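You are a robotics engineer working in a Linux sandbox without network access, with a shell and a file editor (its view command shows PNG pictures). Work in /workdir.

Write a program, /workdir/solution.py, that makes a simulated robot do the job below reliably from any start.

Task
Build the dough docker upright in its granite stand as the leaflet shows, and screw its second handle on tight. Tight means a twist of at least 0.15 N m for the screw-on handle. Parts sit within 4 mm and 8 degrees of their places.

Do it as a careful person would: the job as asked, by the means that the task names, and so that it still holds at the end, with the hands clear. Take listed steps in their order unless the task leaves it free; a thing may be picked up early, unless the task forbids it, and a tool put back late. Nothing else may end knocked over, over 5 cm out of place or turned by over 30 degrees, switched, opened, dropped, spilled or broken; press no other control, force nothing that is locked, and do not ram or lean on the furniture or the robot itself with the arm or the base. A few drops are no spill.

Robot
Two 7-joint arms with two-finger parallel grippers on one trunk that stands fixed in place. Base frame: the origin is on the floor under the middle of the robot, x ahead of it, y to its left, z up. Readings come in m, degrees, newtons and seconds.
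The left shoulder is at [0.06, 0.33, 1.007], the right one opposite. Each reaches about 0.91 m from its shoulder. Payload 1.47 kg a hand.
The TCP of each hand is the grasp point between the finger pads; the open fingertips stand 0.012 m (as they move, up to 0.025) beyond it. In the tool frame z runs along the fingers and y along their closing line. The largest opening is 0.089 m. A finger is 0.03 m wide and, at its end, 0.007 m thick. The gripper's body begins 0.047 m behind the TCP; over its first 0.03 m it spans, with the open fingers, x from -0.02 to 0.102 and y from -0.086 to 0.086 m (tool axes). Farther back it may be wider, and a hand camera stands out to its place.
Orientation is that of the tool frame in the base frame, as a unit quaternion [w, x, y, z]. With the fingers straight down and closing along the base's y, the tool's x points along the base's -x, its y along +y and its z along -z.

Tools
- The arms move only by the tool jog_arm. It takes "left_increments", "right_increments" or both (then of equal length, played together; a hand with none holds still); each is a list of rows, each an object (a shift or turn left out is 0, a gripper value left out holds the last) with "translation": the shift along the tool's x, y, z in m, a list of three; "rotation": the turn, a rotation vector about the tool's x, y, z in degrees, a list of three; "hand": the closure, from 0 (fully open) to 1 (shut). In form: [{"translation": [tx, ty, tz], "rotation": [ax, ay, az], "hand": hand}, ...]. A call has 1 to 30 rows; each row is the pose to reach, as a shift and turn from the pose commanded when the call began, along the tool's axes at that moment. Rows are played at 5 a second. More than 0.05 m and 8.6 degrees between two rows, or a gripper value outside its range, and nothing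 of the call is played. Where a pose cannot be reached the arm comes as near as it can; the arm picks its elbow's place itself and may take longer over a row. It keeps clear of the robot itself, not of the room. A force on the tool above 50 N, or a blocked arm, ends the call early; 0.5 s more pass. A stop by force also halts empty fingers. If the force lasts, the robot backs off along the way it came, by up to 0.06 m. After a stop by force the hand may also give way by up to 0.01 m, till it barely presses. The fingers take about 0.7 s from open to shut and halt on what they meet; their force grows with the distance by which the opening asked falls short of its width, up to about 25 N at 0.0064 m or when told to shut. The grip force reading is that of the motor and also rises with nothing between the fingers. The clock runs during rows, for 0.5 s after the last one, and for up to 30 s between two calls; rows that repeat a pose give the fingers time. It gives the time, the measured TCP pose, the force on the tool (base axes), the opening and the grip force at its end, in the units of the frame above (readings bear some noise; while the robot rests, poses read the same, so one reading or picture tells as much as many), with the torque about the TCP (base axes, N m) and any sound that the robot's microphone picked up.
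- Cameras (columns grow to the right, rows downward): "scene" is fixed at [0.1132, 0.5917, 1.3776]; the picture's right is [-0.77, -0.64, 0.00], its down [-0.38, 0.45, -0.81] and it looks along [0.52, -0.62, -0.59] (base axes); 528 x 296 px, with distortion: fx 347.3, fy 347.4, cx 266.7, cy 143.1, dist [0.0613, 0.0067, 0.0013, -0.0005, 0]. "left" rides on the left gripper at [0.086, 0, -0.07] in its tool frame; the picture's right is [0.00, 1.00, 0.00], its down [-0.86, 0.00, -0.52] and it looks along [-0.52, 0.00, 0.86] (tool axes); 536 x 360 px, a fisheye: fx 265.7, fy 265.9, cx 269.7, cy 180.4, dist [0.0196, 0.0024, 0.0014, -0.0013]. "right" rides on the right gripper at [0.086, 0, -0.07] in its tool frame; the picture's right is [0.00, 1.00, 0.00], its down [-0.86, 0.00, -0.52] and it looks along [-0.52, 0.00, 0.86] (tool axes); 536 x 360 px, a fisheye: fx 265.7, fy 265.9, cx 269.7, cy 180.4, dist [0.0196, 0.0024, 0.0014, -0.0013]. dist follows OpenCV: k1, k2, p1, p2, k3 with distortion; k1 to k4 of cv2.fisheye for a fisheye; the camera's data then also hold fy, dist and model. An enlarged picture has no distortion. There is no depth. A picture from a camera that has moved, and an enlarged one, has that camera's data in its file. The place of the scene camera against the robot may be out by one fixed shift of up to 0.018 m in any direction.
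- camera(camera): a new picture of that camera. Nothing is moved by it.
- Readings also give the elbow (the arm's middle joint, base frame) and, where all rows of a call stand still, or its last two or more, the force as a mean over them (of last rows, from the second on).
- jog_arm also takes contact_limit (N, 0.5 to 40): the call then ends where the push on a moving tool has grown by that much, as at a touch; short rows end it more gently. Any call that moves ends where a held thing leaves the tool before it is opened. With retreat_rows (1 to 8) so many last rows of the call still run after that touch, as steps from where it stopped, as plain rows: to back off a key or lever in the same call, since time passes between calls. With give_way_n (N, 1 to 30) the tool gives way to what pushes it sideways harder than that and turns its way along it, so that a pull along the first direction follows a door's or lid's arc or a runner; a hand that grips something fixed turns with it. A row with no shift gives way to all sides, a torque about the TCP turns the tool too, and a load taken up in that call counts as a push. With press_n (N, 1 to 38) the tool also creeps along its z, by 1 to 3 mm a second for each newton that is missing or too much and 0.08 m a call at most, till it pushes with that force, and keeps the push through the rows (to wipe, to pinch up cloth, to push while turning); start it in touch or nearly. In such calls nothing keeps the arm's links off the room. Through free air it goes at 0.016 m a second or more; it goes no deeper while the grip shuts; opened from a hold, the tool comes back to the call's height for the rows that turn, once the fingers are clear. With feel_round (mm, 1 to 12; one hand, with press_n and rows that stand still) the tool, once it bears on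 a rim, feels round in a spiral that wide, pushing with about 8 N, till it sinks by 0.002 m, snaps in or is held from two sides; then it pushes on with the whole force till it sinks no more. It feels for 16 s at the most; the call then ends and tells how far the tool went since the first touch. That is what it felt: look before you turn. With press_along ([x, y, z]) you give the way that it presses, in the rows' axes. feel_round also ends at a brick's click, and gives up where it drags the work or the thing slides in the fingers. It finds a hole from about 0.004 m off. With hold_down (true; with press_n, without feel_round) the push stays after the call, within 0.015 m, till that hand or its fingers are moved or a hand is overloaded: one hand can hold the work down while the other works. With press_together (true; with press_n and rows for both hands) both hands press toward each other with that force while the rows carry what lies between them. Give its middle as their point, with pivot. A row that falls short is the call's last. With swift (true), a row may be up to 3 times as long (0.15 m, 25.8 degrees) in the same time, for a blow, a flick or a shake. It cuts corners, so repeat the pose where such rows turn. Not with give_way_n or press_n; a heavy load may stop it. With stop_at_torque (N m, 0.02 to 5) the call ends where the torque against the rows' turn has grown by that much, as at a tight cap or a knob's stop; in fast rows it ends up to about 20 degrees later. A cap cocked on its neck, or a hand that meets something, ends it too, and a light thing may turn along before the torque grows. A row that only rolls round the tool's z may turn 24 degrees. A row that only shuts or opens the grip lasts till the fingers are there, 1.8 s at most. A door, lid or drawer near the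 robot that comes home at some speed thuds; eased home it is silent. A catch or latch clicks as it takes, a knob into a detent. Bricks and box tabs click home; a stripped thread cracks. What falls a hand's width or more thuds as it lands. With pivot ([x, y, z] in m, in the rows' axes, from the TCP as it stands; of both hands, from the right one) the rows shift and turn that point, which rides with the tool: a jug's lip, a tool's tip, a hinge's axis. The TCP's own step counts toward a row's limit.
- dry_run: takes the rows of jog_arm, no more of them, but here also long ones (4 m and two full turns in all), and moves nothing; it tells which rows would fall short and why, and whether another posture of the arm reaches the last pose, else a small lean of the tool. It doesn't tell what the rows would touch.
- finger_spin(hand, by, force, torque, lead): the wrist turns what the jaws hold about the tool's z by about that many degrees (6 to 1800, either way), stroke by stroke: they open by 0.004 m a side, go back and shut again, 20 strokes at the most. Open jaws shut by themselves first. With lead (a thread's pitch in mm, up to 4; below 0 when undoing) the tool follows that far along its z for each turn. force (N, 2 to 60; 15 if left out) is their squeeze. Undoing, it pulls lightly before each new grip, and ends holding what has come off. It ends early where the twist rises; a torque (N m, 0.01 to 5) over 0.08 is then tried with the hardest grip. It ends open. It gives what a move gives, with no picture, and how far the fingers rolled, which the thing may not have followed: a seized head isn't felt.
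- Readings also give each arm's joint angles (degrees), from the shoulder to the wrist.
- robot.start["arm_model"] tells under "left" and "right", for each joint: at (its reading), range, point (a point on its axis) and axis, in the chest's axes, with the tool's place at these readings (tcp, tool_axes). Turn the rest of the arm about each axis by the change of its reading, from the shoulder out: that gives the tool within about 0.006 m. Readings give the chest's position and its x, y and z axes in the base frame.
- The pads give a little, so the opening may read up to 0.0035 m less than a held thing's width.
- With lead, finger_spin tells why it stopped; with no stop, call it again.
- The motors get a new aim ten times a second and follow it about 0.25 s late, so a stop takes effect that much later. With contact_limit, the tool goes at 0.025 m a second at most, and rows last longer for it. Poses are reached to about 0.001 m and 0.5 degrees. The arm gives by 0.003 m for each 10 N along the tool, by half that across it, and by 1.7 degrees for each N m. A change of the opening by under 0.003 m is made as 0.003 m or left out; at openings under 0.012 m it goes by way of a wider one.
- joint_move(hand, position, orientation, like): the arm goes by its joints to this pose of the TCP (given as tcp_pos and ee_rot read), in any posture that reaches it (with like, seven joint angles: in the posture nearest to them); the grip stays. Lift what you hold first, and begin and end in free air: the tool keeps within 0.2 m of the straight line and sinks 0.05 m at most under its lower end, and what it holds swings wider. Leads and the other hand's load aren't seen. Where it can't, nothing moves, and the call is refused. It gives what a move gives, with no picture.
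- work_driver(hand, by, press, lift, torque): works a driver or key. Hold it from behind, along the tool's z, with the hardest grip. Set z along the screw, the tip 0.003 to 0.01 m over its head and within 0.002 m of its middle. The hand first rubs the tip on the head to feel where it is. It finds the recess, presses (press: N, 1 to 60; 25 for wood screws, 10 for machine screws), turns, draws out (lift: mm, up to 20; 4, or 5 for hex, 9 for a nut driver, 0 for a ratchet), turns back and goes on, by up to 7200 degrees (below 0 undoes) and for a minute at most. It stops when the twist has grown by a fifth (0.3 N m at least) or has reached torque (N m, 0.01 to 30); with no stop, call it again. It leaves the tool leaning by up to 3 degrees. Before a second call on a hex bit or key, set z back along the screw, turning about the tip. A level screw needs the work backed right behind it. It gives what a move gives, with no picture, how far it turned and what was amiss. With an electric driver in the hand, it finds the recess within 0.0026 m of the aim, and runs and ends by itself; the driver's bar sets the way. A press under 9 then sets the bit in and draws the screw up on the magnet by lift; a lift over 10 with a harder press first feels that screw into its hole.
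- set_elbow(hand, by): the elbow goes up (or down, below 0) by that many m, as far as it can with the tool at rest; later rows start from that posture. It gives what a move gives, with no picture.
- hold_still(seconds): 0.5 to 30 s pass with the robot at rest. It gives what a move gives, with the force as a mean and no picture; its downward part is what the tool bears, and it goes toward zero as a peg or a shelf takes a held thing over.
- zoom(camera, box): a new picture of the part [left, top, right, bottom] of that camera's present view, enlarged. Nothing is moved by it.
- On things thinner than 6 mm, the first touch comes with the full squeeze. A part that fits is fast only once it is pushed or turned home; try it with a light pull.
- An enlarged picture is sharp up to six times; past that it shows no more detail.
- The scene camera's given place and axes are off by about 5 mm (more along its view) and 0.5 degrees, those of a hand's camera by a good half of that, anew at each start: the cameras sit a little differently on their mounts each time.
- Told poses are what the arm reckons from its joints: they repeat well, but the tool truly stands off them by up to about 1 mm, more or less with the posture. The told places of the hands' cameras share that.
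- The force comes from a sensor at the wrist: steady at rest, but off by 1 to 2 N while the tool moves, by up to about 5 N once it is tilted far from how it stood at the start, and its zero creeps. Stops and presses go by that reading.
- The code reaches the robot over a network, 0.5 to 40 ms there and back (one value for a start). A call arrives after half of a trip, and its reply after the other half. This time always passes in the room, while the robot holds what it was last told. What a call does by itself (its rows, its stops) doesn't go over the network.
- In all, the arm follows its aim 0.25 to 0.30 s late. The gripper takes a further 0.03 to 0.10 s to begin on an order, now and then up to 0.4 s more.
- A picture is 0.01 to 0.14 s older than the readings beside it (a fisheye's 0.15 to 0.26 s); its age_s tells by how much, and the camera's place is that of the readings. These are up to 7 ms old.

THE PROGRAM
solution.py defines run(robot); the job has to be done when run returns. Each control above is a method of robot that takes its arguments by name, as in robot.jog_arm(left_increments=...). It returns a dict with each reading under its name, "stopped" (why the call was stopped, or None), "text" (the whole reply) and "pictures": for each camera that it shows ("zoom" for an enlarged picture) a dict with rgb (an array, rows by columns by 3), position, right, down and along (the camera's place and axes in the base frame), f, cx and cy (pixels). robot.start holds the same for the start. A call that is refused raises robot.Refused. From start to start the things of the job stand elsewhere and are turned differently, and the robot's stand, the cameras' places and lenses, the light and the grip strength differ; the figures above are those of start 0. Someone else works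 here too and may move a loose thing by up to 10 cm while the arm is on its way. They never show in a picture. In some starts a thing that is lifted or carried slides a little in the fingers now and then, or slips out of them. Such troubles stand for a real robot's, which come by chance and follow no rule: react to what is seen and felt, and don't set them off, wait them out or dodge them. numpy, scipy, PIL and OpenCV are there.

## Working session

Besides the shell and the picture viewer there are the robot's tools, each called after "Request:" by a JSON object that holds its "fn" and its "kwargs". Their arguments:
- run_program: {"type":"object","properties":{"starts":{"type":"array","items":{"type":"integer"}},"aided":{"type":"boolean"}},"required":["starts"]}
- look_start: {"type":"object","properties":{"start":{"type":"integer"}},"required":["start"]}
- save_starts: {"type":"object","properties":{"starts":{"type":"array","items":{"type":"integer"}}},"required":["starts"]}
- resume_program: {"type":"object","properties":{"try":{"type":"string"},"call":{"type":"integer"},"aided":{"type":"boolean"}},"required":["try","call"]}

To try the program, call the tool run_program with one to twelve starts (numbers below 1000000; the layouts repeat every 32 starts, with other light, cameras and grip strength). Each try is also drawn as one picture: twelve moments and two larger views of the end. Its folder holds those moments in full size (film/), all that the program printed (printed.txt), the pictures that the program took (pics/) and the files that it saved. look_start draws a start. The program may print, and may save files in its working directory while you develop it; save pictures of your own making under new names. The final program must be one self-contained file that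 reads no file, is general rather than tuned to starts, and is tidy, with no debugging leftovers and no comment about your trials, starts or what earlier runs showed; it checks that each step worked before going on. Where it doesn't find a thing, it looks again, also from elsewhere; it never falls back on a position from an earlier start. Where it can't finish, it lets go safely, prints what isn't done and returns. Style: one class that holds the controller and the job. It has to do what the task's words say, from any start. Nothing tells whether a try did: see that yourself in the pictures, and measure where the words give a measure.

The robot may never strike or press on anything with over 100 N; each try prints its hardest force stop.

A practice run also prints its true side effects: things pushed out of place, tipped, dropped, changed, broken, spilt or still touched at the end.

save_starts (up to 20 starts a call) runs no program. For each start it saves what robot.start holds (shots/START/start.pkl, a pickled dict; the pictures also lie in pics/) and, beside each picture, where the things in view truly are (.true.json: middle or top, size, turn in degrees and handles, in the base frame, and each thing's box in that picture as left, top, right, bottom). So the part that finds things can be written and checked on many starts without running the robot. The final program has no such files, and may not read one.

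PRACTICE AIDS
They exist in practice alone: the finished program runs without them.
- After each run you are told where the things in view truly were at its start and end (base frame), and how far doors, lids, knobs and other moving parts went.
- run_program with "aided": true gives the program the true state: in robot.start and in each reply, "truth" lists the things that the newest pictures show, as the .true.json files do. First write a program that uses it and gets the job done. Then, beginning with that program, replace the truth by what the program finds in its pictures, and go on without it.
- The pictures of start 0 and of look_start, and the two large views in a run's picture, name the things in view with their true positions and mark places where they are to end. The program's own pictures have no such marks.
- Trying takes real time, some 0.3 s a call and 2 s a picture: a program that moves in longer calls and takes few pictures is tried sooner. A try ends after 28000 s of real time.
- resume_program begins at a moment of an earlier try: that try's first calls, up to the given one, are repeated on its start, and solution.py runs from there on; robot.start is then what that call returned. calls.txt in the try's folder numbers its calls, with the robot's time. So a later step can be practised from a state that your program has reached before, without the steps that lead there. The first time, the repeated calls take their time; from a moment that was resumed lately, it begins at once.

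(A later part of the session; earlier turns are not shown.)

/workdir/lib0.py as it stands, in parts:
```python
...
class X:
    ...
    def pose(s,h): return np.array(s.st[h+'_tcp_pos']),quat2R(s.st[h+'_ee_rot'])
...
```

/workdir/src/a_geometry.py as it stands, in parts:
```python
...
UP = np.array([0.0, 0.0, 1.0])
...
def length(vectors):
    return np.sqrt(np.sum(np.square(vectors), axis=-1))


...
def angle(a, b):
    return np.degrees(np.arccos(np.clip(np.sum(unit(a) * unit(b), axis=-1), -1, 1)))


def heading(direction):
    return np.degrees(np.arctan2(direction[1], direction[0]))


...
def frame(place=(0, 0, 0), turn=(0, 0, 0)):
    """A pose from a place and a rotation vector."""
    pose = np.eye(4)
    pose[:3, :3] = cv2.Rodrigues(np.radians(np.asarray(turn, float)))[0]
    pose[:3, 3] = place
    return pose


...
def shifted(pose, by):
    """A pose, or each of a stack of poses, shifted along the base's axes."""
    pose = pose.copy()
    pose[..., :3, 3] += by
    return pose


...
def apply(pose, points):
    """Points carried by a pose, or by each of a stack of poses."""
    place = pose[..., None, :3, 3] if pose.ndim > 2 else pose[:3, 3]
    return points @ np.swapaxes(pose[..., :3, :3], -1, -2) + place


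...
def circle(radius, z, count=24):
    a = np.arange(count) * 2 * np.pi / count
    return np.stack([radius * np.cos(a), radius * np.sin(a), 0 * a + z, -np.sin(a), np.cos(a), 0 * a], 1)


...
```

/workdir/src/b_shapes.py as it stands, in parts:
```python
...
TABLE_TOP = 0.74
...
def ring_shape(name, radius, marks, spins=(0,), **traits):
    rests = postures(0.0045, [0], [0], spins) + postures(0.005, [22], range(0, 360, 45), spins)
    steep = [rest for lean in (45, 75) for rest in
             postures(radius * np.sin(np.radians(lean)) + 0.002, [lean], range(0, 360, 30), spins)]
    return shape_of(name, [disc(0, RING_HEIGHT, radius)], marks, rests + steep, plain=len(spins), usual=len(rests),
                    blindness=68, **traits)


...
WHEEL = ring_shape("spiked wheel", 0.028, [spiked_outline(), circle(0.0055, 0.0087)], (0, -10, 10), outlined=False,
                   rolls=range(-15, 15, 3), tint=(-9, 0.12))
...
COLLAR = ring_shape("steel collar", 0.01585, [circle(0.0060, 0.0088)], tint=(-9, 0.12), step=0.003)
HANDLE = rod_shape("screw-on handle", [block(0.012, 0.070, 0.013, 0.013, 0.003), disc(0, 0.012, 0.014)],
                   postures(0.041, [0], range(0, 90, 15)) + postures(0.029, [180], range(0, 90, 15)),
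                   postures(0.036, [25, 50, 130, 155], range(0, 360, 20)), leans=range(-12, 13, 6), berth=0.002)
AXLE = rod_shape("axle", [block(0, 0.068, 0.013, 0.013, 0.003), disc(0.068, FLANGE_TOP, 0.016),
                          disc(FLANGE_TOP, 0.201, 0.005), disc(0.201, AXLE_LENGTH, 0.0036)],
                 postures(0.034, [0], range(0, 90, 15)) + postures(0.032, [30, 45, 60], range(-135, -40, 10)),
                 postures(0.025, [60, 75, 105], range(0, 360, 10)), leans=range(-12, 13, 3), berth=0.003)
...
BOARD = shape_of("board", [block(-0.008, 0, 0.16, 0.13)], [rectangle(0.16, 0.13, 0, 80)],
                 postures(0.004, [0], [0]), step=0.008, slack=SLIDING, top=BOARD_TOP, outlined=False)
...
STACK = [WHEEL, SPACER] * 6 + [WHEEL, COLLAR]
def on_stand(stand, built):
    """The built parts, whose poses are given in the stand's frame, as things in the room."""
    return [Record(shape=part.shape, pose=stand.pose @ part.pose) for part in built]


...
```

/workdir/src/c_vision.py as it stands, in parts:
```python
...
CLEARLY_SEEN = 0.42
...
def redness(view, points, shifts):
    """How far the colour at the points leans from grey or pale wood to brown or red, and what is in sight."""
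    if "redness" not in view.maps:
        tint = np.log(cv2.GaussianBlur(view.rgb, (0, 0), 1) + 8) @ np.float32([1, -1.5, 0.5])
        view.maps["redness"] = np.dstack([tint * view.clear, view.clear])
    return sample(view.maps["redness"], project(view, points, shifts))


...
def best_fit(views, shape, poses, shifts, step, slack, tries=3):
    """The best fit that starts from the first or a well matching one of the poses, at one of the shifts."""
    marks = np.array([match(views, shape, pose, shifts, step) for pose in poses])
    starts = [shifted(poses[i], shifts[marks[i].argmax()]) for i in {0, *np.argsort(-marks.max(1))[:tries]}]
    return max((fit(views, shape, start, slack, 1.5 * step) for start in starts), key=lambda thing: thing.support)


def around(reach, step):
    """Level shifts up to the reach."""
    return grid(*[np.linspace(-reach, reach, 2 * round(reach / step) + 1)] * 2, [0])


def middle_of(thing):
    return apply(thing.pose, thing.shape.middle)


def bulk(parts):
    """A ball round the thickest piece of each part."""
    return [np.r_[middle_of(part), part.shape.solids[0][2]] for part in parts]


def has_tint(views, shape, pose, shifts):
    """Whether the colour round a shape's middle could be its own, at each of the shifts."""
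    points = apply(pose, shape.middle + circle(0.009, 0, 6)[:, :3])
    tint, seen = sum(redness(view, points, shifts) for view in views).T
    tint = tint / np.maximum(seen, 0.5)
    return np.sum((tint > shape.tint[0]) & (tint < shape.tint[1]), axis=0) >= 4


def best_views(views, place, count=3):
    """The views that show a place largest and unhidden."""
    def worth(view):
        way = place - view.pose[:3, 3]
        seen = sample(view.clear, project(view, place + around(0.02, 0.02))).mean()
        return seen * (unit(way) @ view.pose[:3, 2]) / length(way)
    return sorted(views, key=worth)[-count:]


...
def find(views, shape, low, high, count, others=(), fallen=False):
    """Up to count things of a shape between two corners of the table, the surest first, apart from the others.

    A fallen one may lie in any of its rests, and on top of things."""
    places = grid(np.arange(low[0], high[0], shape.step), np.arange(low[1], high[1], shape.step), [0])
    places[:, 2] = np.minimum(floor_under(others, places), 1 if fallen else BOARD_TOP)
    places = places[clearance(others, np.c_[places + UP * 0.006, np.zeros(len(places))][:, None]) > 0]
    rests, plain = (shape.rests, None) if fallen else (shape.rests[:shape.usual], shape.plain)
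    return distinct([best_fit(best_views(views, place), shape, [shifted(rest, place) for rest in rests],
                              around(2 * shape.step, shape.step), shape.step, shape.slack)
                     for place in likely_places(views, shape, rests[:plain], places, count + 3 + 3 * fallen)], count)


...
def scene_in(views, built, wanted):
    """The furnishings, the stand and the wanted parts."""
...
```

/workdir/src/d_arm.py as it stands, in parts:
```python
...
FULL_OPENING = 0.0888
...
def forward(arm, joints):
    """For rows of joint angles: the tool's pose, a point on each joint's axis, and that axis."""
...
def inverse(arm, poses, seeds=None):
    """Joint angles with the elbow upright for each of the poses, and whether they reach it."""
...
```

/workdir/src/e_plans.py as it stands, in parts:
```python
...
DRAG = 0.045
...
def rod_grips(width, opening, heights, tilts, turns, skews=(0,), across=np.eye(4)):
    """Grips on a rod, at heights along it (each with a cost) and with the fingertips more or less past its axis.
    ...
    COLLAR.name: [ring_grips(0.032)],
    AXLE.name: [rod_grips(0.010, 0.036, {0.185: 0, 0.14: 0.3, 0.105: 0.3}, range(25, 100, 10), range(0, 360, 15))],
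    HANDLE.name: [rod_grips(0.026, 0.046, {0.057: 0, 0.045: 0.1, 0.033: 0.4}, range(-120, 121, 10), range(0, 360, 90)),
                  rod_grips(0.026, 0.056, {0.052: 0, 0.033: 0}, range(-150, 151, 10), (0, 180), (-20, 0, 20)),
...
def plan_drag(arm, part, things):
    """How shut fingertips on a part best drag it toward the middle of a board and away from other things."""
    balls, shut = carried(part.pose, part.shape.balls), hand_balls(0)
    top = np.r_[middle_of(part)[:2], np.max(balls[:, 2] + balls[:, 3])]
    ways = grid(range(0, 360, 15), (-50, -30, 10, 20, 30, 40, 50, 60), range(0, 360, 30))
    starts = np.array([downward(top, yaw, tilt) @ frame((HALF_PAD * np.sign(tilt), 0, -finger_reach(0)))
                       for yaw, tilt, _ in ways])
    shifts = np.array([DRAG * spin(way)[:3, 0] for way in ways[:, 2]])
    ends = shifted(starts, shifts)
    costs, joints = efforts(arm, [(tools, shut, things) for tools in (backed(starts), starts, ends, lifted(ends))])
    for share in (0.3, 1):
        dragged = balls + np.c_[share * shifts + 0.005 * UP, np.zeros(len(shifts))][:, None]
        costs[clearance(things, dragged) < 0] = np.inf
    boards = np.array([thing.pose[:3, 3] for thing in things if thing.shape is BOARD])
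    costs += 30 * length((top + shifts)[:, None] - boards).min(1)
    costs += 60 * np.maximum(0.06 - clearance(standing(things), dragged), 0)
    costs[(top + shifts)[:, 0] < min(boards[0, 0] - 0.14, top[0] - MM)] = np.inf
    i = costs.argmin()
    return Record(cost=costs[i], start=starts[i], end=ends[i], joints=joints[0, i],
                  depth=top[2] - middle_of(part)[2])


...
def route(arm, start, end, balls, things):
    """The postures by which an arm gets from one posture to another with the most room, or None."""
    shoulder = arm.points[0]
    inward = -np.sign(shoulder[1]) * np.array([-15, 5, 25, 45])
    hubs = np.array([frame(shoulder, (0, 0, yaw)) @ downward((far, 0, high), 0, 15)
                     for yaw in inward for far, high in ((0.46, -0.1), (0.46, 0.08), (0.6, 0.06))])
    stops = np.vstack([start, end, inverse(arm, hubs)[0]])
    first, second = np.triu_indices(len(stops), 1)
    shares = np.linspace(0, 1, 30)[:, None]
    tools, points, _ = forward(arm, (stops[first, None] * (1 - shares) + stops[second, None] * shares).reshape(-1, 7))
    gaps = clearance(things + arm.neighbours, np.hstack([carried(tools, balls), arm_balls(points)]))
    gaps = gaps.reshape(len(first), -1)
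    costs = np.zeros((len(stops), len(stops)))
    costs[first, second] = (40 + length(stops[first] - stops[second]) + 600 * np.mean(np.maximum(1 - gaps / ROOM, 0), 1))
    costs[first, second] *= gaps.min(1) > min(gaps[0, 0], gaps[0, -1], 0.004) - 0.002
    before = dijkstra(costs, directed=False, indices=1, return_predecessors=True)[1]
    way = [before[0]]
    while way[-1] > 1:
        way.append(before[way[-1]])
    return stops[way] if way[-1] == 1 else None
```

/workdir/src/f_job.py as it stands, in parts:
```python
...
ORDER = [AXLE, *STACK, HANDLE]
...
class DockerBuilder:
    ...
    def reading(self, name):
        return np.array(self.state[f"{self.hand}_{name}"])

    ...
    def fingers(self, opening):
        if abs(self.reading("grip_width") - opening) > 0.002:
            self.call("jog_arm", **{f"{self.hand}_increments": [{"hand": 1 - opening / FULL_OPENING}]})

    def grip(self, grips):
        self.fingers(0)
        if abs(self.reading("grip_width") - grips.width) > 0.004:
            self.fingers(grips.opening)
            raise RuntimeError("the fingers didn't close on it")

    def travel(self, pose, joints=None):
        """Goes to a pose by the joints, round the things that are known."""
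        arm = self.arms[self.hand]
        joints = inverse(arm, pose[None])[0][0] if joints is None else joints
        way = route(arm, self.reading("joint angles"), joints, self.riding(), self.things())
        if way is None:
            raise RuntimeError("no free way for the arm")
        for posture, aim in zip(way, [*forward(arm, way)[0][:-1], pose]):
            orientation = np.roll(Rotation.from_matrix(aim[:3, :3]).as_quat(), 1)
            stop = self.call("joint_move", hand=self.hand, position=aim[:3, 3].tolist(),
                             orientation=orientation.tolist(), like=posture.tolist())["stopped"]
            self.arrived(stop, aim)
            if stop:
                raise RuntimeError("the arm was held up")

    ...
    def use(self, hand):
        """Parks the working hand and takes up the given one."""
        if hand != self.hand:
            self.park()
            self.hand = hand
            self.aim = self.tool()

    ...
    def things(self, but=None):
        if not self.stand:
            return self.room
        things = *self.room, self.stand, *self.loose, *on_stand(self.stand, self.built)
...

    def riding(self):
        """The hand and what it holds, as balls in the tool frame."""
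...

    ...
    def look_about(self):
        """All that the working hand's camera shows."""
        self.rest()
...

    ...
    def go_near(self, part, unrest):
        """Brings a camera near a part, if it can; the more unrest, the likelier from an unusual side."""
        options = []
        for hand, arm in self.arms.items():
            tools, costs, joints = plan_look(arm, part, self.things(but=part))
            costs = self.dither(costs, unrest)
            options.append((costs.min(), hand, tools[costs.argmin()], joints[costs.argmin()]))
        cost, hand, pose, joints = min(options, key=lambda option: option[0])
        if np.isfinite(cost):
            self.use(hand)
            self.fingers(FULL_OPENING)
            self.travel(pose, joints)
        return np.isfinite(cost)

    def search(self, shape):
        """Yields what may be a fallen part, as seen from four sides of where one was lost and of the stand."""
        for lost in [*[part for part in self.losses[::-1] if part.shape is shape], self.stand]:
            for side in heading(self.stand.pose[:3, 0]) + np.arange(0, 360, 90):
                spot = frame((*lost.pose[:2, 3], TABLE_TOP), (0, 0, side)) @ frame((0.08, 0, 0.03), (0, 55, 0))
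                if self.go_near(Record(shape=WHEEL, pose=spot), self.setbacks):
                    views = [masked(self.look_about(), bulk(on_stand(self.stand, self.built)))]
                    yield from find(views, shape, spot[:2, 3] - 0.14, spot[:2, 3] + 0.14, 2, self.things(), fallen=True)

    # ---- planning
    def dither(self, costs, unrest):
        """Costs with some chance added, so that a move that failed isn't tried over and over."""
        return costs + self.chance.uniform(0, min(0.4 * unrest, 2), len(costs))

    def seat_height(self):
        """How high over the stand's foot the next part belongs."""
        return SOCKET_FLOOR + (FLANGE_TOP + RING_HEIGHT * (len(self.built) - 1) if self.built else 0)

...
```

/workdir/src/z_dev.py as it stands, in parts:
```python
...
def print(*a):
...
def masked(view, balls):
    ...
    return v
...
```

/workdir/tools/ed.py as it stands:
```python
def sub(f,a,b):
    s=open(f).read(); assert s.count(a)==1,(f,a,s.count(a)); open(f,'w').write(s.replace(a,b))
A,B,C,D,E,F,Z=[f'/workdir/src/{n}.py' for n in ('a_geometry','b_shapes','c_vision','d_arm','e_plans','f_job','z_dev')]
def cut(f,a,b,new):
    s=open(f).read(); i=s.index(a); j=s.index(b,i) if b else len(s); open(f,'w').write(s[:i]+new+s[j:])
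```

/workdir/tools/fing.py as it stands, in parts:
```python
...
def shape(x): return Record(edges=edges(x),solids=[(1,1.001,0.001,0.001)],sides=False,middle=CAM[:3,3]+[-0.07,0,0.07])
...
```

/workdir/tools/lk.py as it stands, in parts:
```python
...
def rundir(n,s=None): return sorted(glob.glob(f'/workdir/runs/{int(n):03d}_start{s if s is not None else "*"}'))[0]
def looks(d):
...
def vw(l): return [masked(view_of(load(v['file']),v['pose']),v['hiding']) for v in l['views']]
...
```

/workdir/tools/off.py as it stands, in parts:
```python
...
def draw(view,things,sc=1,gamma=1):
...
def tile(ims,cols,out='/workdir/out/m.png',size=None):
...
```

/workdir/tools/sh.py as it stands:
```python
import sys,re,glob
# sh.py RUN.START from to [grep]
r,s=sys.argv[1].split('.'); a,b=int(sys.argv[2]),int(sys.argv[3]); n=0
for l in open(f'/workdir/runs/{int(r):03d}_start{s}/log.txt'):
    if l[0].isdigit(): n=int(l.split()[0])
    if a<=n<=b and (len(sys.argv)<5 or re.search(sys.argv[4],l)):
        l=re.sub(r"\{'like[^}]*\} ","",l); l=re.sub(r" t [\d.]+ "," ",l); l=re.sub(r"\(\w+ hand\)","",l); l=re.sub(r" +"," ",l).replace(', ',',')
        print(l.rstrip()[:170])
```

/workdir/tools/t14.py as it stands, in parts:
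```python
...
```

```bash
cd /workdir; for x in "45 872" "45 1035" "45 1134" "45 1496" "38 808"; do set -- $x; echo "== $1"; python tools/sh.py 21.$1 $(($2-4)) $(($2+2)) "joint_move|PRINT|find|jog" | cut -c1-130; done; grep -h "joint_move.*STOP" runs/021*/log.txt | grep -v "left the" | cut -c1-200;  python tools/sh.py 21.45 563 567; grep -h "STOP" runs/021_start45/log.txt | grep -v "grown\|contact_limit\|left the" | cut -c150-500
```

```text
== 45
869 joint_move r [0.722,-0.0345,0.904] q [23,44,0,69,2,52,-7] w 0.0887 F [-0.4,0.2,0.3] Tz -0.01
 find spiked wheel [ 0.8559 -0.1334 0.7689] sup 0.41 tilt 80.8 hd 162.0 ERR [213.9 -96.4 -58.1] T0 Y-57.0
 cpu find 3.8
872 joint_move r [0.4601,-0.37,1.1193] q [-6,-26,-1,122,2,70,-7] w 0.0887 F [-0.9,0.7,-0.4] Tz -0.03
PRINT spiked wheel: no free way for the arm
873 jog_arm l {'n': 3} [0.4447,0.3697,1.1773] q [-6,-27,-1,112,1,80,-7] w 0.0887 F [0.2,0.3,0.2] Tz -0.02
874 joint_move l [0.4942,0.3392,1.0506] q [-2,-20,0,128,0,57,-2] w 0.0887 F [-0.2,0.6,1.1] Tz -0.03
== 45
1031 joint_move r [0.6578,-0.2778,1.0677] q [4,12,1,90,0,63,0] w 0.0887 F [-0.3,0.4,0.5] Tz 0.0
1032 joint_move r [0.7608,-0.059,0.9157] q [32,46,-2,73,-59,50,96] w 0.0887 F [0.0,0.1,0.5] Tz 0.0
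1035 joint_move r [0.46,-0.3701,1.1206] q [-6,-26,0,122,2,70,-7] w 0.0887 F [-0.3,0.0,0.6] Tz 0.01
PRINT spiked wheel: no free way for the arm
1036 jog_arm l {'n': 2} [0.4449,0.37,1.1778] q [-6,-27,-1,112,2,80,-7] w 0.0887 F [0.3,-0.1,-0.1] Tz 0.01
1037 joint_move l [0.4998,0.3635,1.0501] q [-5,-19,0,127,2,57,-6] w 0.0887 F [0.1,-0.4,0.6] Tz 0.01
== 45
 find spiked wheel [ 0.6031 -0.0204 0.812 ] sup 0.40 tilt 75.8 hd 5.9 ERR [-38.9 16.6 -15. ] T0 Y-57.0
 find spiked wheel [0.7942 0.0394 0.7621] sup 0.33 tilt 50.2 hd -165.8 ERR [152.2 76.4 -64.9] T0 Y-57.0
 cpu find 5.3
1131 joint_move l [0.6346,0.035,0.9261] q [22,40,-1,68,16,75,77] w 0.0887 F [-0.1,-0.3,0.4] Tz -0.02
1134 joint_move REFUSED joint_move was refused: it found no way there; nothing moved
PRINT spiked wheel: joint_move was refused: it found no way there; nothing moved
1135 jog_arm l {'n': 3} [0.6423,0.0479,0.9837] q [21,40,-1,58,16,85,78] w 0.0887 F [-0.3,-0.4,0.3] Tz -0.02
1136 joint_move l [0.5379,0.3566,1.05] q [-2,-12,-1,120,1,56,-4] w 0.0887 F [-0.1,-0.1,0.7] Tz -0.02
== 45
1492 joint_move l [0.4598,0.3704,1.1203] q [-6,-26,0,122,2,70,-7] w 0.0887 F [-0.2,-0.3,0.6] Tz -0.03
1493 joint_move r [0.7222,-0.0355,0.9047] q [23,44,1,68,1,53,-7] w 0.0887 F [-0.7,-0.1,-0.5] Tz -0.01
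 find spiked wheel [ 0.8555 -0.1337 0.7688] sup 0.41 tilt 80.0 hd 162.6 ERR [213.5 -96.7 -58.2] T0 Y-57.0
 find spiked wheel [ 0.7206 -0.0019 0.7618] sup 0.33 tilt 47.2 hd -139.8 ERR [ 78.6 35.1 -65.2] T0 Y-57.0
 cpu find 3.9
1496 joint_move r [0.4611,-0.3694,1.1199] q [-6,-26,0,122,2,70,-7] w 0.0887 F [-0.7,-0.3,-0.6] Tz 0.01
PRINT spiked wheel: no free way for the arm
1497 jog_arm l {'n': 3} [0.4448,0.3698,1.178] q [-6,-27,0,112,2,80,-7] w 0.0887 F [0.2,-0.6,-0.1] Tz -0.01
1498 joint_move l [0.4988,0.3796,1.0501] q [-6,-19,-1,127,2,57,-8] w 0.0887 F [0.1,-0.5,0.6] Tz -0.01
== 38
 find steel collar [0.5789 0.0446 0.7867] sup 0.49 tilt 2.1 hd -0.1 ERR [-41.1 300.6 22.7] T90 Y63.0
 find steel collar [0.6048 0.1115 0.7982] sup 0.38 tilt 73.6 hd -151.8 ERR [-15.2 367.5 34.2] T90 Y63.0
805 joint_move l [0.5795,0.0056,0.9441] q [31,29,1,81,0,70,-58] w 0.0889 F [0.2,-0.2,-0.2] Tz -0.01
808 joint_move l [0.4607,0.3689,1.12] q [-6,-26,0,121,2,70,-6] w 0.0889 F [-0.7,-0.2,-0.8] Tz 0.0
PRINT steel collar: no free way for the arm
809 jog_arm r {'n': 2} [0.4435,-0.3702,1.1783] q [-6,-27,0,112,1,80,-7] w 0.0889 F [-0.6,2.1,-0.9] Tz -0.09
810 joint_move r [0.4981,-0.3418,1.05] q [-2,-20,1,128,1,57,-2] w 0.0889 F [-0.4,2.3,-0.6] Tz -0.1
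563 jog_arm r {'n': 1} [0.3999,0.2021,0.798] q [62,37,0,98,-37,39,92] w 0.0701 F [0.3,0.0,-0.2] Tz 0.0
564 jog_arm r {'contact_limit': 5,'n': 8} [0.4127,0.2018,0.7715] q [62,41,-1,97,-38,36,92] w 0.0701 F [0.2,0.2,0.1] Tz -0.02
565 jog_arm r {'n': 1,'hand': 1.0} [0.4112,0.2052,0.7788] q [62,40,0,96,-38,37,92] w 0.0 F [0.3,0.1,-0.2] Tz 0.0 STOP stopped in row 1 : the force on the tool passed its 
566 jog_arm r {'n': 1,'hand': 0.21} [0.4114,0.2054,0.7793] q [62,40,0,96,-38,37,92] w 0.0701 F [0.2,0.1,-0.5] Tz -0.01
PRINT spiked wheel: the fingers didn't close on it
567 jog_arm r {'n': 2} [0.3863,0.2046,0.8325] q [63,32,1,99,-36,42,91] w 0.0701 F [0.4,0.0,-0.7] Tz 0.0
row 1 (right hand): the force on the tool passed its limit at 50 N (the readings are from after the stop); the commanded pose is now the measured one
```

```bash
cd /workdir; for x in "45 33 34" "45 56 66" "35 52 60" "32 368 371" "32 392 399" "32 420 455" "42 442 445" "42 466 491" "34 778 824" "34 478 481" "46 563 567"; do set -- $x; echo "== $1"; python tools/sh.py 21.$1 $2 $3 "settled|PRINT|plan_pick|press_n|in_fingers|level_fit" | cut -c1-130; done
```

```text
== 45
 settled axle [0.4331 0.1816 0.7594] sup 0.26 tilt 86.4 hd -13.1 ERR [-365.9 488.6 -85.6] T0 Y119.0
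PRINT axle: it isn't where it was seen
== 45
 settled axle [ 0.7972 -0.3062 0.8452] sup 0.64 tilt 0.0 hd 27.2 ERR [-1.8 0.8 0.2] T0 Y119.0
 > plan_pick axle w 0.01 right cost 0.36 tilt 25 at [-0.0037 0. 0.193 ] cpu 6.1
 settled axle [ 0.7979 -0.3071 0.8452] sup 0.57 tilt 0.0 hd 25.4 ERR [-1.1 -0.1 0.2] T0 Y119.0
== 35
 level_fit axle [ 0.7044 -0.1136 0.8533] sup 0.59 tilt 0.0 hd 91.4 ERR [-0.6 -0.6 0.3] T0 Y-122.0
 settled spiked wheel [0.7328 0.198 0.7525] sup 0.89 tilt 0.0 hd 12.7 ERR [-0.2 -0. 0.5] T0 Y13.0
 > plan_pick spiked wheel w 0.055 left cost 1.82 tilt 25 at [-0.0008 -0.0005 0.0275] cpu 2.9
 settled spiked wheel [0.739 0.2001 0.7525] sup 0.19 tilt 0.0 hd 17.4 ERR [ 85. -30.9 0.5] T0 Y10.0
PRINT spiked wheel: it has gone from its place
== 32
 settled red spacer [ 0.6034 -0.1338 0.7445] sup 0.20 tilt 0.0 hd -96.4 ERR [ -2.6 0.2 -10.5] T90 Y11.0
PRINT red spacer: it isn't where it was seen
== 32
 settled red spacer [ 0.6044 -0.1341 0.7491] sup 0.61 tilt 19.9 hd -48.4 ERR [-1.6 -0.1 -5.9] T90 Y11.0
 > plan_pick red spacer w 0.03 right cost 3.02 tilt 35 at [ 0.0014 -0.0052 0.0303] cpu 0.8
 settled red spacer [ 0.6074 -0.1337 0.7445] sup 0.23 tilt 0.0 hd -39.9 ERR [ 1.4 0.3 -10.5] T90 Y11.0
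PRINT red spacer: it has gone from its place
== 32
 settled red spacer [ 0.6061 -0.1274 0.7445] sup 0.31 tilt 0.0 hd -50.2 ERR [ 0.1 6.6 -10.5] T90 Y11.0
 settled red spacer [ 0.605 -0.1326 0.7445] sup 0.22 tilt 0.0 hd 1.9 ERR [ -1. 1.4 -10.5] T90 Y11.0
 settled red spacer [ 0.6065 -0.1346 0.7552] sup 0.35 tilt 75.7 hd 44.4 ERR [ 0.5 -0.6 0.2] T90 Y11.0
 settled red spacer [ 0.6068 -0.1316 0.7548] sup 0.69 tilt 89.5 hd -162.0 ERR [ 0.8 2.4 -0.2] T90 Y11.0
 > plan_pick None cpu 0.3
454 jog_arm l {'press_n': 7,'press_along': [-0.87,-0.0,0.5],'n': 16} [0.5974,-0.1675,0.7697] q [40,59,1,99,-5,-37,1] w 0.0 F [-0.5
PRINT red spacer: no hand could take it where it lay
== 42
 settled red spacer [ 0.7145 -0.2435 0.7525] sup 0.26 tilt 0.0 hd -178.3 ERR [ 107.5 -195.5 -83.5] T0 Y-48.0
PRINT red spacer: it isn't where it was seen
== 42
 settled red spacer [ 0.715 -0.248 0.7525] sup 0.27 tilt 0.0 hd 179.4 ERR [ 108. -200. -83.5] T0 Y-48.0
 settled red spacer [ 0.491 -0.0742 0.7445] sup 0.23 tilt 0.0 hd 128.9 ERR [ 2. 4.8 -10.5] T90 Y144.0
 settled red spacer [ 0.4872 -0.0791 0.7547] sup 0.63 tilt 91.0 hd 169.4 ERR [-1.8 -0.1 -0.3] T90 Y144.0
 > plan_pick None cpu 0.3
490 jog_arm r {'press_n': 7,'press_along': [0.5,0.0,0.87],'n': 16} [0.4874,-0.1252,0.7708] q [35,34,-1,104,-20,67,-29] w 0.0 F [0.
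PRINT red spacer: no hand could take it where it lay
== 34
 settled spiked wheel [0.5849 0.3932 0.7525] sup 0.13 tilt 0.0 hd -104.5 ERR [ 81.9 343.2 -15.5] T90 Y59.0
 settled spiked wheel [0.4028 0.2681 0.7631] sup 0.15 tilt 46.5 hd -134.4 ERR [-100.2 218.1 -4.9] T90 Y59.0
 settled spiked wheel [0.5091 0.17 0.7757] sup 0.14 tilt 87.3 hd 168.8 ERR [ 6.1 120. 7.7] T90 Y59.0
 settled spiked wheel [0.788 0.0935 0.7671] sup 0.21 tilt 66.0 hd 42.6 ERR [192. 180.5 -59.9] T0 Y98.0
 settled spiked wheel [ 0.7885 -0.0277 0.7663] sup 0.26 tilt 62.2 hd 8.5 ERR [192.5 59.3 -60.7] T0 Y98.0
 settled spiked wheel [0.7033 0.158 0.7759] sup 0.17 tilt 98.3 hd -137.0 ERR [200.3 108. 7.9] T90 Y59.0
 settled spiked wheel [0.503 0.0505 0.7676] sup 0.63 tilt 89.8 hd -121.0 ERR [-0. 0.5 -0.4] T90 Y59.0
 > plan_pick None cpu 0.2
823 jog_arm r {'press_n': 7,'press_along': [-0.17,-0.0,0.99],'n': 15} [0.5334,0.0983,0.8048] q [41,37,1,96,0,37,-3] w 0.0 F [1.7,1
PRINT spiked wheel: no hand could take it where it lay
== 34
 in_fingers spiked wheel [ 0.558 -0.0647 0.9754] sup 0.38 tilt 1.5 hd 45.0 ERR [-0. -0.7 1.4] T2 Y-163.0
 level_fit spiked wheel [ 0.5955 -0.0877 0.881 ] sup 0.78 tilt 0.0 hd 79.4 ERR [-0.5 -0.7 -0. ] T180 Y-101.0
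PRINT spiked wheel: it can't be lined up with its place
== 46
 in_fingers spiked wheel [ 0.6 -0.1835 0.975 ] sup 0.37 tilt 0.9 hd 172.7 ERR [-1. 0.5 -0. ] T1 Y140.0
 level_fit spiked wheel [ 0.6444 -0.1778 0.899 ] sup 0.79 tilt 0.0 hd 53.7 ERR [-0.6 0.2 0. ] T0 Y24.0
PRINT spiked wheel: it can't be lined up with its place
```

```bash
cd /workdir; grep -h "scene_in axle" runs/02[01]_start*/log.txt | sed 's/hd [-0-9.]*//; s/scene_in axle//' | awk '{print}' | cut -c1-100 | sort -k6 | awk '{s=$0; sub(/.*sup /,"",s); print s}' | sort | head -8; echo; for k in "in_fingers spiked" "in_fingers red" "in_fingers steel" "in_fingers screw"; do echo $k $(grep -h "$k" runs/02[01]_start*/log.txt | sed 's/.*sup //' | cut -c1-4 | sort | head -12); done;  for k in "level_fit spiked" "level_fit red" "level_fit steel" "level_fit screw" "level_fit axle" "level_fit gran"; do echo $k $(grep -h "$k" runs/02[01]_start*/log.txt | sed 's/.*sup //' | cut -c1-4 | sort | head -12); done; cd tools; cat > t21.py <<'E'
from t14 import *
L=looks(rundir(21,45)); l=[l for l in L if l['kind']=='scene_in'][0]; V=vw(l); T=things(l)
fixed=[t for t in T if t.shape not in (AXLE,HANDLE,WHEEL,COLLAR)]
f=find(V,AXLE,(0.39,-0.55),(0.97,0.6),4,fixed); print([(middle_of(t).round(3),round(t.support,2),round(angle(t.pose[:3,2],UP))) for t in f])
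p=np.array([0.799,-0.307,0.74]); r=best_fit(best_views(V,p),AXLE,[shifted(x,p) for x in AXLE.rests[:AXLE.usual]],around(0.008,0.004),0.004,AXLE.slack); print(middle_of(r),r.support)
tile([draw(v,[t for t in T if t.shape is AXLE]+[r],gamma=0.8) for v in V],3)
E
python t21.py
```

```text
0.32 tilt 91.2  ERR [-345.6  487.4  -94.2] T0 Y119.0
0.34 tilt 92.1  ERR [ -10.3 -300.6  -90.5] T0 Y-34.0
0.47 tilt 47.0  ERR [2.4 0.5 3.1] T46 Y-85.0
0.47 tilt 86.7  ERR [-0.   0.3 -9.8] T81 Y148.0
0.52 tilt 91.4  ERR [-0.2 -0.7 -2.5] T87 Y-43.0
0.54 tilt 47.4  ERR [-4.6  1.4 -1.6] T46 Y90.0
0.56 tilt 90.2  ERR [-0.   1.1 -1.2] T87 Y-85.0
0.57 tilt 88.4  ERR [-1.2  2.3 -3.2] T87 Y73.0

in_fingers spiked 0.37 0.38 0.39 0.45 0.59 0.60 0.60 0.60 0.60 0.61 0.61 0.61
in_fingers red 0.71 0.71 0.72 0.72 0.72 0.73 0.73 0.74 0.74 0.74 0.74 0.75
in_fingers steel 0.59 0.60 0.60 0.60 0.63 0.63 0.64 0.64 0.64 0.65 0.65 0.67
in_fingers screw 0.62 0.65 0.66 0.67 0.71 0.73 0.73 0.73 0.74 0.75 0.75 0.76
level_fit spiked 0.19 0.25 0.26 0.26 0.48 0.56 0.56 0.58 0.58 0.59 0.59 0.60
level_fit red 0.54 0.55 0.56 0.57 0.58 0.58 0.58 0.58 0.58 0.58 0.59 0.59
level_fit steel 0.66 0.67 0.68 0.68 0.68 0.68 0.69 0.69 0.69 0.71 0.72 0.73
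level_fit screw 0.68 0.72 0.72 0.73 0.75 0.80 0.80 0.81 0.81 0.81 0.82 0.82
level_fit axle 0.49 0.50 0.51 0.51 0.51 0.53 0.53 0.54 0.55 0.55 0.56 0.56
level_fit gran 0.52 0.54 0.58 0.59 0.64 0.68 0.72 0.72 0.76 0.77 0.78 0.78
[(array([ 0.797, -0.306,  0.774]), 0.66, 0), (array([ 0.43 , -0.187,  0.77 ]), 0.33, 29), (array([0.381, 0.191, 0.753]), 0.33, 91), (array([0.393, 0.382, 0.754]), 0.31, 93)]
[ 0.79727754 -0.30593581  0.77443171] 0.6652575052937649
```

View /workdir/out/m.png

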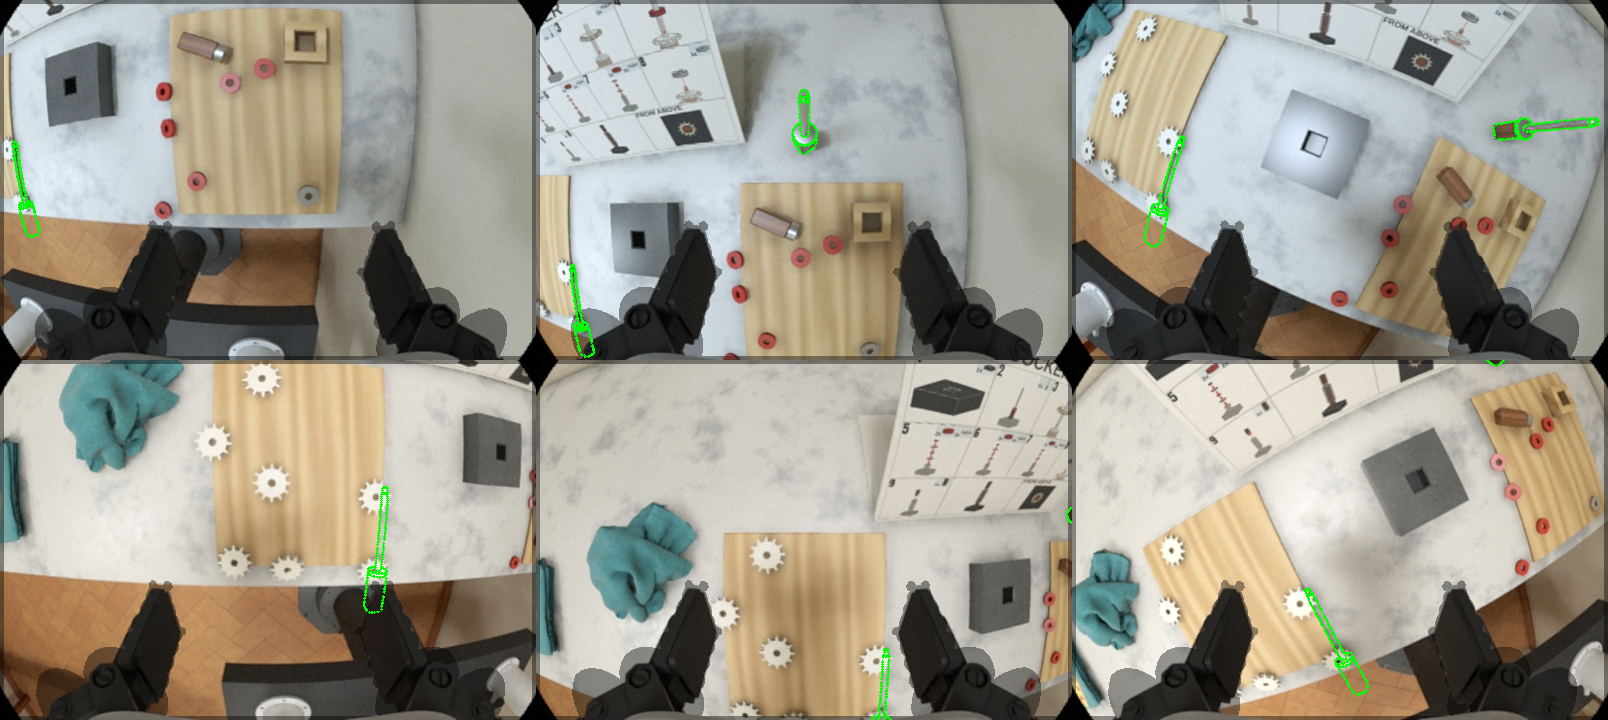

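```bash
cd /workdir/tools; python - <<'E'
from ed import *
sub(C,"count + 3 + 3 * fallen)], count)","count + 7)], count)")
sub(B,"for lean in (45, 75) for rest","for lean in (45, 80) for rest")
sub(E,"""    AXLE.name: [rod_grips(0.010, 0.036, {0.185: 0, 0.14: 0.3, 0.105: 0.3}, range(25, 100, 10), range(0, 360, 15))],
""","""    AXLE.name: [rod_grips(0.010, 0.036, {0.185: 0}, (25, 35), range(0, 360, 15)),
                rod_grips(0.010, 0.036, {0.14: 0, 0.105: 0}, range(65, 100, 10), range(0, 360, 15)),
                rod_grips(0.010, 0.036, {0.185: 0, 0.14: 0, 0.105: 0}, range(25, 100, 10), range(0, 360, 15))],
""")
sub(E,"""    costs[(top + shifts)[:, 0] < min(""","""    costs += 5 * (shifts @ np.cross(part.pose[:3, 2], UP) / DRAG) ** 2 * (part.shape in STACK)
    costs[(top + shifts)[:, 0] < min(""")
sub(E,'''best drag it toward the middle of a board and away from other things."""''','''best drag it toward the middle of a board and away from other things.

    A ring on its edge is toppled rather than rolled."""''')
sub(E,"""    stops = np.vstack([start, end, inverse(arm, hubs)[0]])
""","""    ends = np.array([start, end] * 2)
    exits = shifted(forward(arm, ends)[0], np.repeat([(0, 0, 0.08), (-0.05, 0, 0.16)], 2, axis=0))
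    stops = np.vstack([start, end, inverse(arm, hubs)[0], inverse(arm, exits, ends)[0]])
""")
sub(F,"""        self.fingers(0)
        if abs(self.reading("grip_width") - grips.width) > 0.004:""","""        self.fingers(max(grips.width - 0.013, 0))
        if abs(self.reading("grip_width") - grips.width) > 0.004:""")
sub(F,'''    def travel(self, pose, joints=None):
        """Goes to a pose by the joints, round the things that are known."""
        arm = self.arms[self.hand]
        joints = inverse(arm, pose[None])[0][0] if joints is None else joints
        way = route(arm, self.reading("joint angles"), joints, self.riding(), self.things())
''','''    def way_to(self, joints):
        return route(self.arms[self.hand], self.reading("joint angles"), joints, self.riding(), self.things())

    def travel(self, pose, joints=None):
        """Goes to a pose by the joints, round the things that are known."""
        arm = self.arms[self.hand]
        way = self.way_to(inverse(arm, pose[None])[0][0] if joints is None else joints)
''')
sub(F,"""        cost, hand, pose, joints = min(options, key=lambda option: option[0])
        if np.isfinite(cost):
            self.use(hand)
            self.fingers(FULL_OPENING)
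            self.travel(pose, joints)
        return np.isfinite(cost)
""","""        for cost, hand, pose, joints in sorted(options, key=lambda option: option[0]):
            if np.isfinite(cost):
                self.use(hand)
                self.fingers(FULL_OPENING)
                if self.way_to(joints) is not None:
                    self.travel(pose, joints)
                    return True
        return False
""")
cut(F,"    def search(","    # ---- planning",'''    def search(self, shape):
        """Yields what may be a fallen part, as seen from four sides of where one was lost, the stand and the boards."""
        losses = [part for part in self.losses[::-1] if part.shape is shape]
        for site in [*losses, self.stand, *[thing for thing in self.room if thing.shape is BOARD]]:
            for side in heading(site.pose[:3, 0]) + np.arange(0, 360, 90):
                spot = frame((*site.pose[:2, 3], TABLE_TOP), (0, 0, side)) @ frame((0.08, 0, 0.03), (0, 55, 0))
                if self.go_near(Record(shape=WHEEL, pose=spot), self.setbacks):
                    views = [masked(self.look_about(), bulk(on_stand(self.stand, self.built)))]
                    found = find(views, shape, spot[:2, 3] - 0.15, spot[:2, 3] + 0.15, 2, self.things(), fallen=True)
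                    yield from (part for part in found if part.support > CLEARLY_SEEN)

''')
E
cd ..; grep "scene_in axle.*sup 0.3" runs/02[01]_start*/log.txt | cut -c1-40;  grep -B2 "level_fit spiked.*sup 0\.[0-4]\|in_fingers spiked.*sup 0\.[0-4]" runs/02[01]_start*/log.txt | grep zoom | cut -c1-45;  for s in 32 34 42; do grep "  find .*T9\|  find .*T8" runs/021_start$s/log.txt | awk '{s=$0; sub(/.*ERR \[/,"",s); split(s,a," "); if (a[1]*a[1]+a[2]*a[2]<200) print}' | cut -c1-120; done
```

```text
runs/021_start36/log.txt:    scene_in ax
runs/021_start45/log.txt:    scene_in ax
runs/020_start14/log.txt-77 zoom left {'box':
runs/020_start14/log.txt-82 zoom right {'box'
runs/020_start14/log.txt-85 zoom right {'box'
runs/020_start14/log.txt-88 zoom right {'box'
runs/020_start7/log.txt-89 zoom left {'box': 
runs/020_start7/log.txt-93 zoom left {'box': 
runs/021_start34/log.txt-481 zoom left {'box'
runs/021_start34/log.txt-1005 zoom right {'bo
runs/021_start46/log.txt-567 zoom right {'box
    find red spacer [ 0.6127 -0.1316  0.744 ] sup 0.41 tilt 4.9 hd 0.4 ERR [  6.7   2.4 -11. ] T90 Y11.0
    find red spacer [ 0.6056 -0.1388  0.7526] sup 0.58 tilt 45.0 hd 60.9 ERR [-0.4 -4.8 -2.4] T90 Y11.0
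    find red spacer [ 0.596  -0.1354  0.7573] sup 0.39 tilt 71.8 hd -118.7 ERR [-10.   -1.4   2.3] T90 Y11.0
    find spiked wheel [0.5042 0.048  0.7694] sup 0.42 tilt 77.9 hd -72.3 ERR [ 1.2 -2.   1.4] T90 Y59.0
    find spiked wheel [0.548  0.1297 0.7625] sup 0.46 tilt 47.1 hd -38.4 ERR [-0.   6.7 -5.5] T90 Y-122.0
    find spiked wheel [0.5492 0.1287 0.7617] sup 0.59 tilt 46.0 hd -96.2 ERR [ 1.2  5.7 -6.3] T90 Y-122.0
    find spiked wheel [0.5472 0.1241 0.7685] sup 0.46 tilt 78.5 hd -172.9 ERR [-0.8  1.1  0.5] T90 Y-122.0
    find red spacer [ 0.4856 -0.0922  0.7453] sup 0.67 tilt 30.2 hd 135.8 ERR [ -3.4 -13.2  -9.7] T90 Y144.0
```

```bash
cd /workdir/tools; python - <<'E'
from ed import *
sub(F,"""                    found = find(views, shape, spot[:2, 3] - 0.15, spot[:2, 3] + 0.15, 2, self.things(), fallen=True)
                    yield from (part for part in found if part.support > CLEARLY_SEEN)
""","""                    yield from find(views, shape, spot[:2, 3] - 0.15, spot[:2, 3] + 0.15, 2, self.things(), fallen=True)
""")
E
cat > t22.py <<'E'
from lk import *
ims=[]
for a in sys.argv[1:]:
    r,n=a.split(':'); L=looks(rundir(*r.split('.'))); ls=[l for l in L if l['n']==int(n)]
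    if any(l['kind']=='settled' for l in ls): ls=[l for l in ls if l['kind']=='settled']
    im=draw(vw(ls[0])[0],[t for l in ls for t in things(l)],gamma=0.9); cv2.putText(im,a+' '+' '.join('%.2f'%t.support for l in ls for t in things(l)[:2]),(5,25),0,0.8,(0,255,255),2); ims.append(im)
tile(ims,min(len(ims),4),size=None if len(ims)<4 else 400)
E
python t22.py 21.34:481 21.34:485 21.46:567 21.46:571; python t14.py 21.36:0:0 21.45:0:0 | grep "^2\|axle"
```

```text
21.36:0:0 46s
   axle [ 0.772 -0.252  0.776] 0.71 tilt 1 was 0.71 [0. 0. 0.]
21.45:0:0 51s
   axle [0.382 0.18  0.752] 0.32 tilt 91 was 0.32 [0. 0. 0.]
```

```bash
cd /workdir/tools; python - <<'E'
from ed import *
cut(C,"def has_tint(","def best_views(",'''def has_tint(views, shape, pose, shifts):
    """Whether some view shows a colour round a shape's middle that could be its own, at each of the shifts."""
    points = apply(pose, shape.middle + circle(0.009, 0, 6)[:, :3])
    tint, seen = np.moveaxis([redness(view, points, shifts) for view in views], -1, 0)
    return np.sum((tint > shape.tint[0]) & (tint < shape.tint[1]) & (seen > 0.5), axis=2).max(0) >= 4


''')
E
cat > t23.py <<'E'
from t14 import *
# first surveys of many runs against the truth
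for a in sys.argv[1:]:
    run,i=a.split(':'); L=looks(rundir(*run.split('.'))); l=[l for l in L if l['kind']=='scene_in'][int(i)]
    t0=time.time(); room,stand,parts=scene_in(vw(l),[],ORDER)
    tr=[t for k in L[:L.index(l)+1] if k is l for t in (k['truth']['things'] if isinstance(k['truth'],dict) else k['truth'])]
    old=things(l); out=[]
    for t in parts:
        if not [x for x in old if x.shape is t.shape and length(middle_of(x)-middle_of(t))<0.015]: out.append(('NEW',t.shape.name,middle_of(t).round(3),round(t.support,2)))
    for t in old:
        if t.shape in ORDER and not [x for x in parts if x.shape is t.shape and length(middle_of(x)-middle_of(t))<0.015]: out.append(('GONE',t.shape.name,middle_of(t).round(3),round(t.support,2)))
    print(a,'%.0fs'%(time.time()-t0),len(parts),'min sup %.2f'%min(t.support for t in parts),out,flush=True)
E
sed -i 's/^    tr=\[t for k in L.*$//' t23.py
(python t23.py 21.45:0 21.36:1 21.32:0 21.33:0 21.34:0 21.35:0 21.37:0 21.37:1 > ../out/a.txt & python t23.py 21.38:0 21.39:0 21.41:0 21.42:0 21.46:0 21.46:1 20.8:0 20.12:0 > ../out/b.txt; wait); cat ../out/a.txt ../out/b.txt
```

```text
21.45:0 57s 16 min sup 0.56 [('NEW', 'axle', array([ 0.797, -0.306,  0.775]), 0.67), ('NEW', 'spiked wheel', array([0.424, 0.19 , 0.752]), 0.6), ('GONE', 'axle', array([0.382, 0.18 , 0.752]), 0.32)]
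21.36:1 53s 16 min sup 0.58 [('NEW', 'axle', array([ 0.623, -0.087,  0.774]), 0.61), ('GONE', 'axle', array([ 0.684, -0.385,  0.757]), 0.34)]
21.32:0 52s 16 min sup 0.61 []
21.33:0 51s 16 min sup 0.46 []
21.34:0 48s 16 min sup 0.65 []
21.35:0 42s 16 min sup 0.55 []
21.37:0 49s 16 min sup 0.62 []
21.37:1 52s 16 min sup 0.57 []
21.38:0 55s 16 min sup 0.47 []
21.39:0 60s 16 min sup 0.61 []
21.41:0 47s 16 min sup 0.55 []
21.42:0 55s 16 min sup 0.54 []
21.46:0 48s 16 min sup 0.60 []
21.46:1 44s 16 min sup 0.47 []
20.8:0 46s 16 min sup 0.63 []
20.12:0 46s 16 min sup 0.60 []
```

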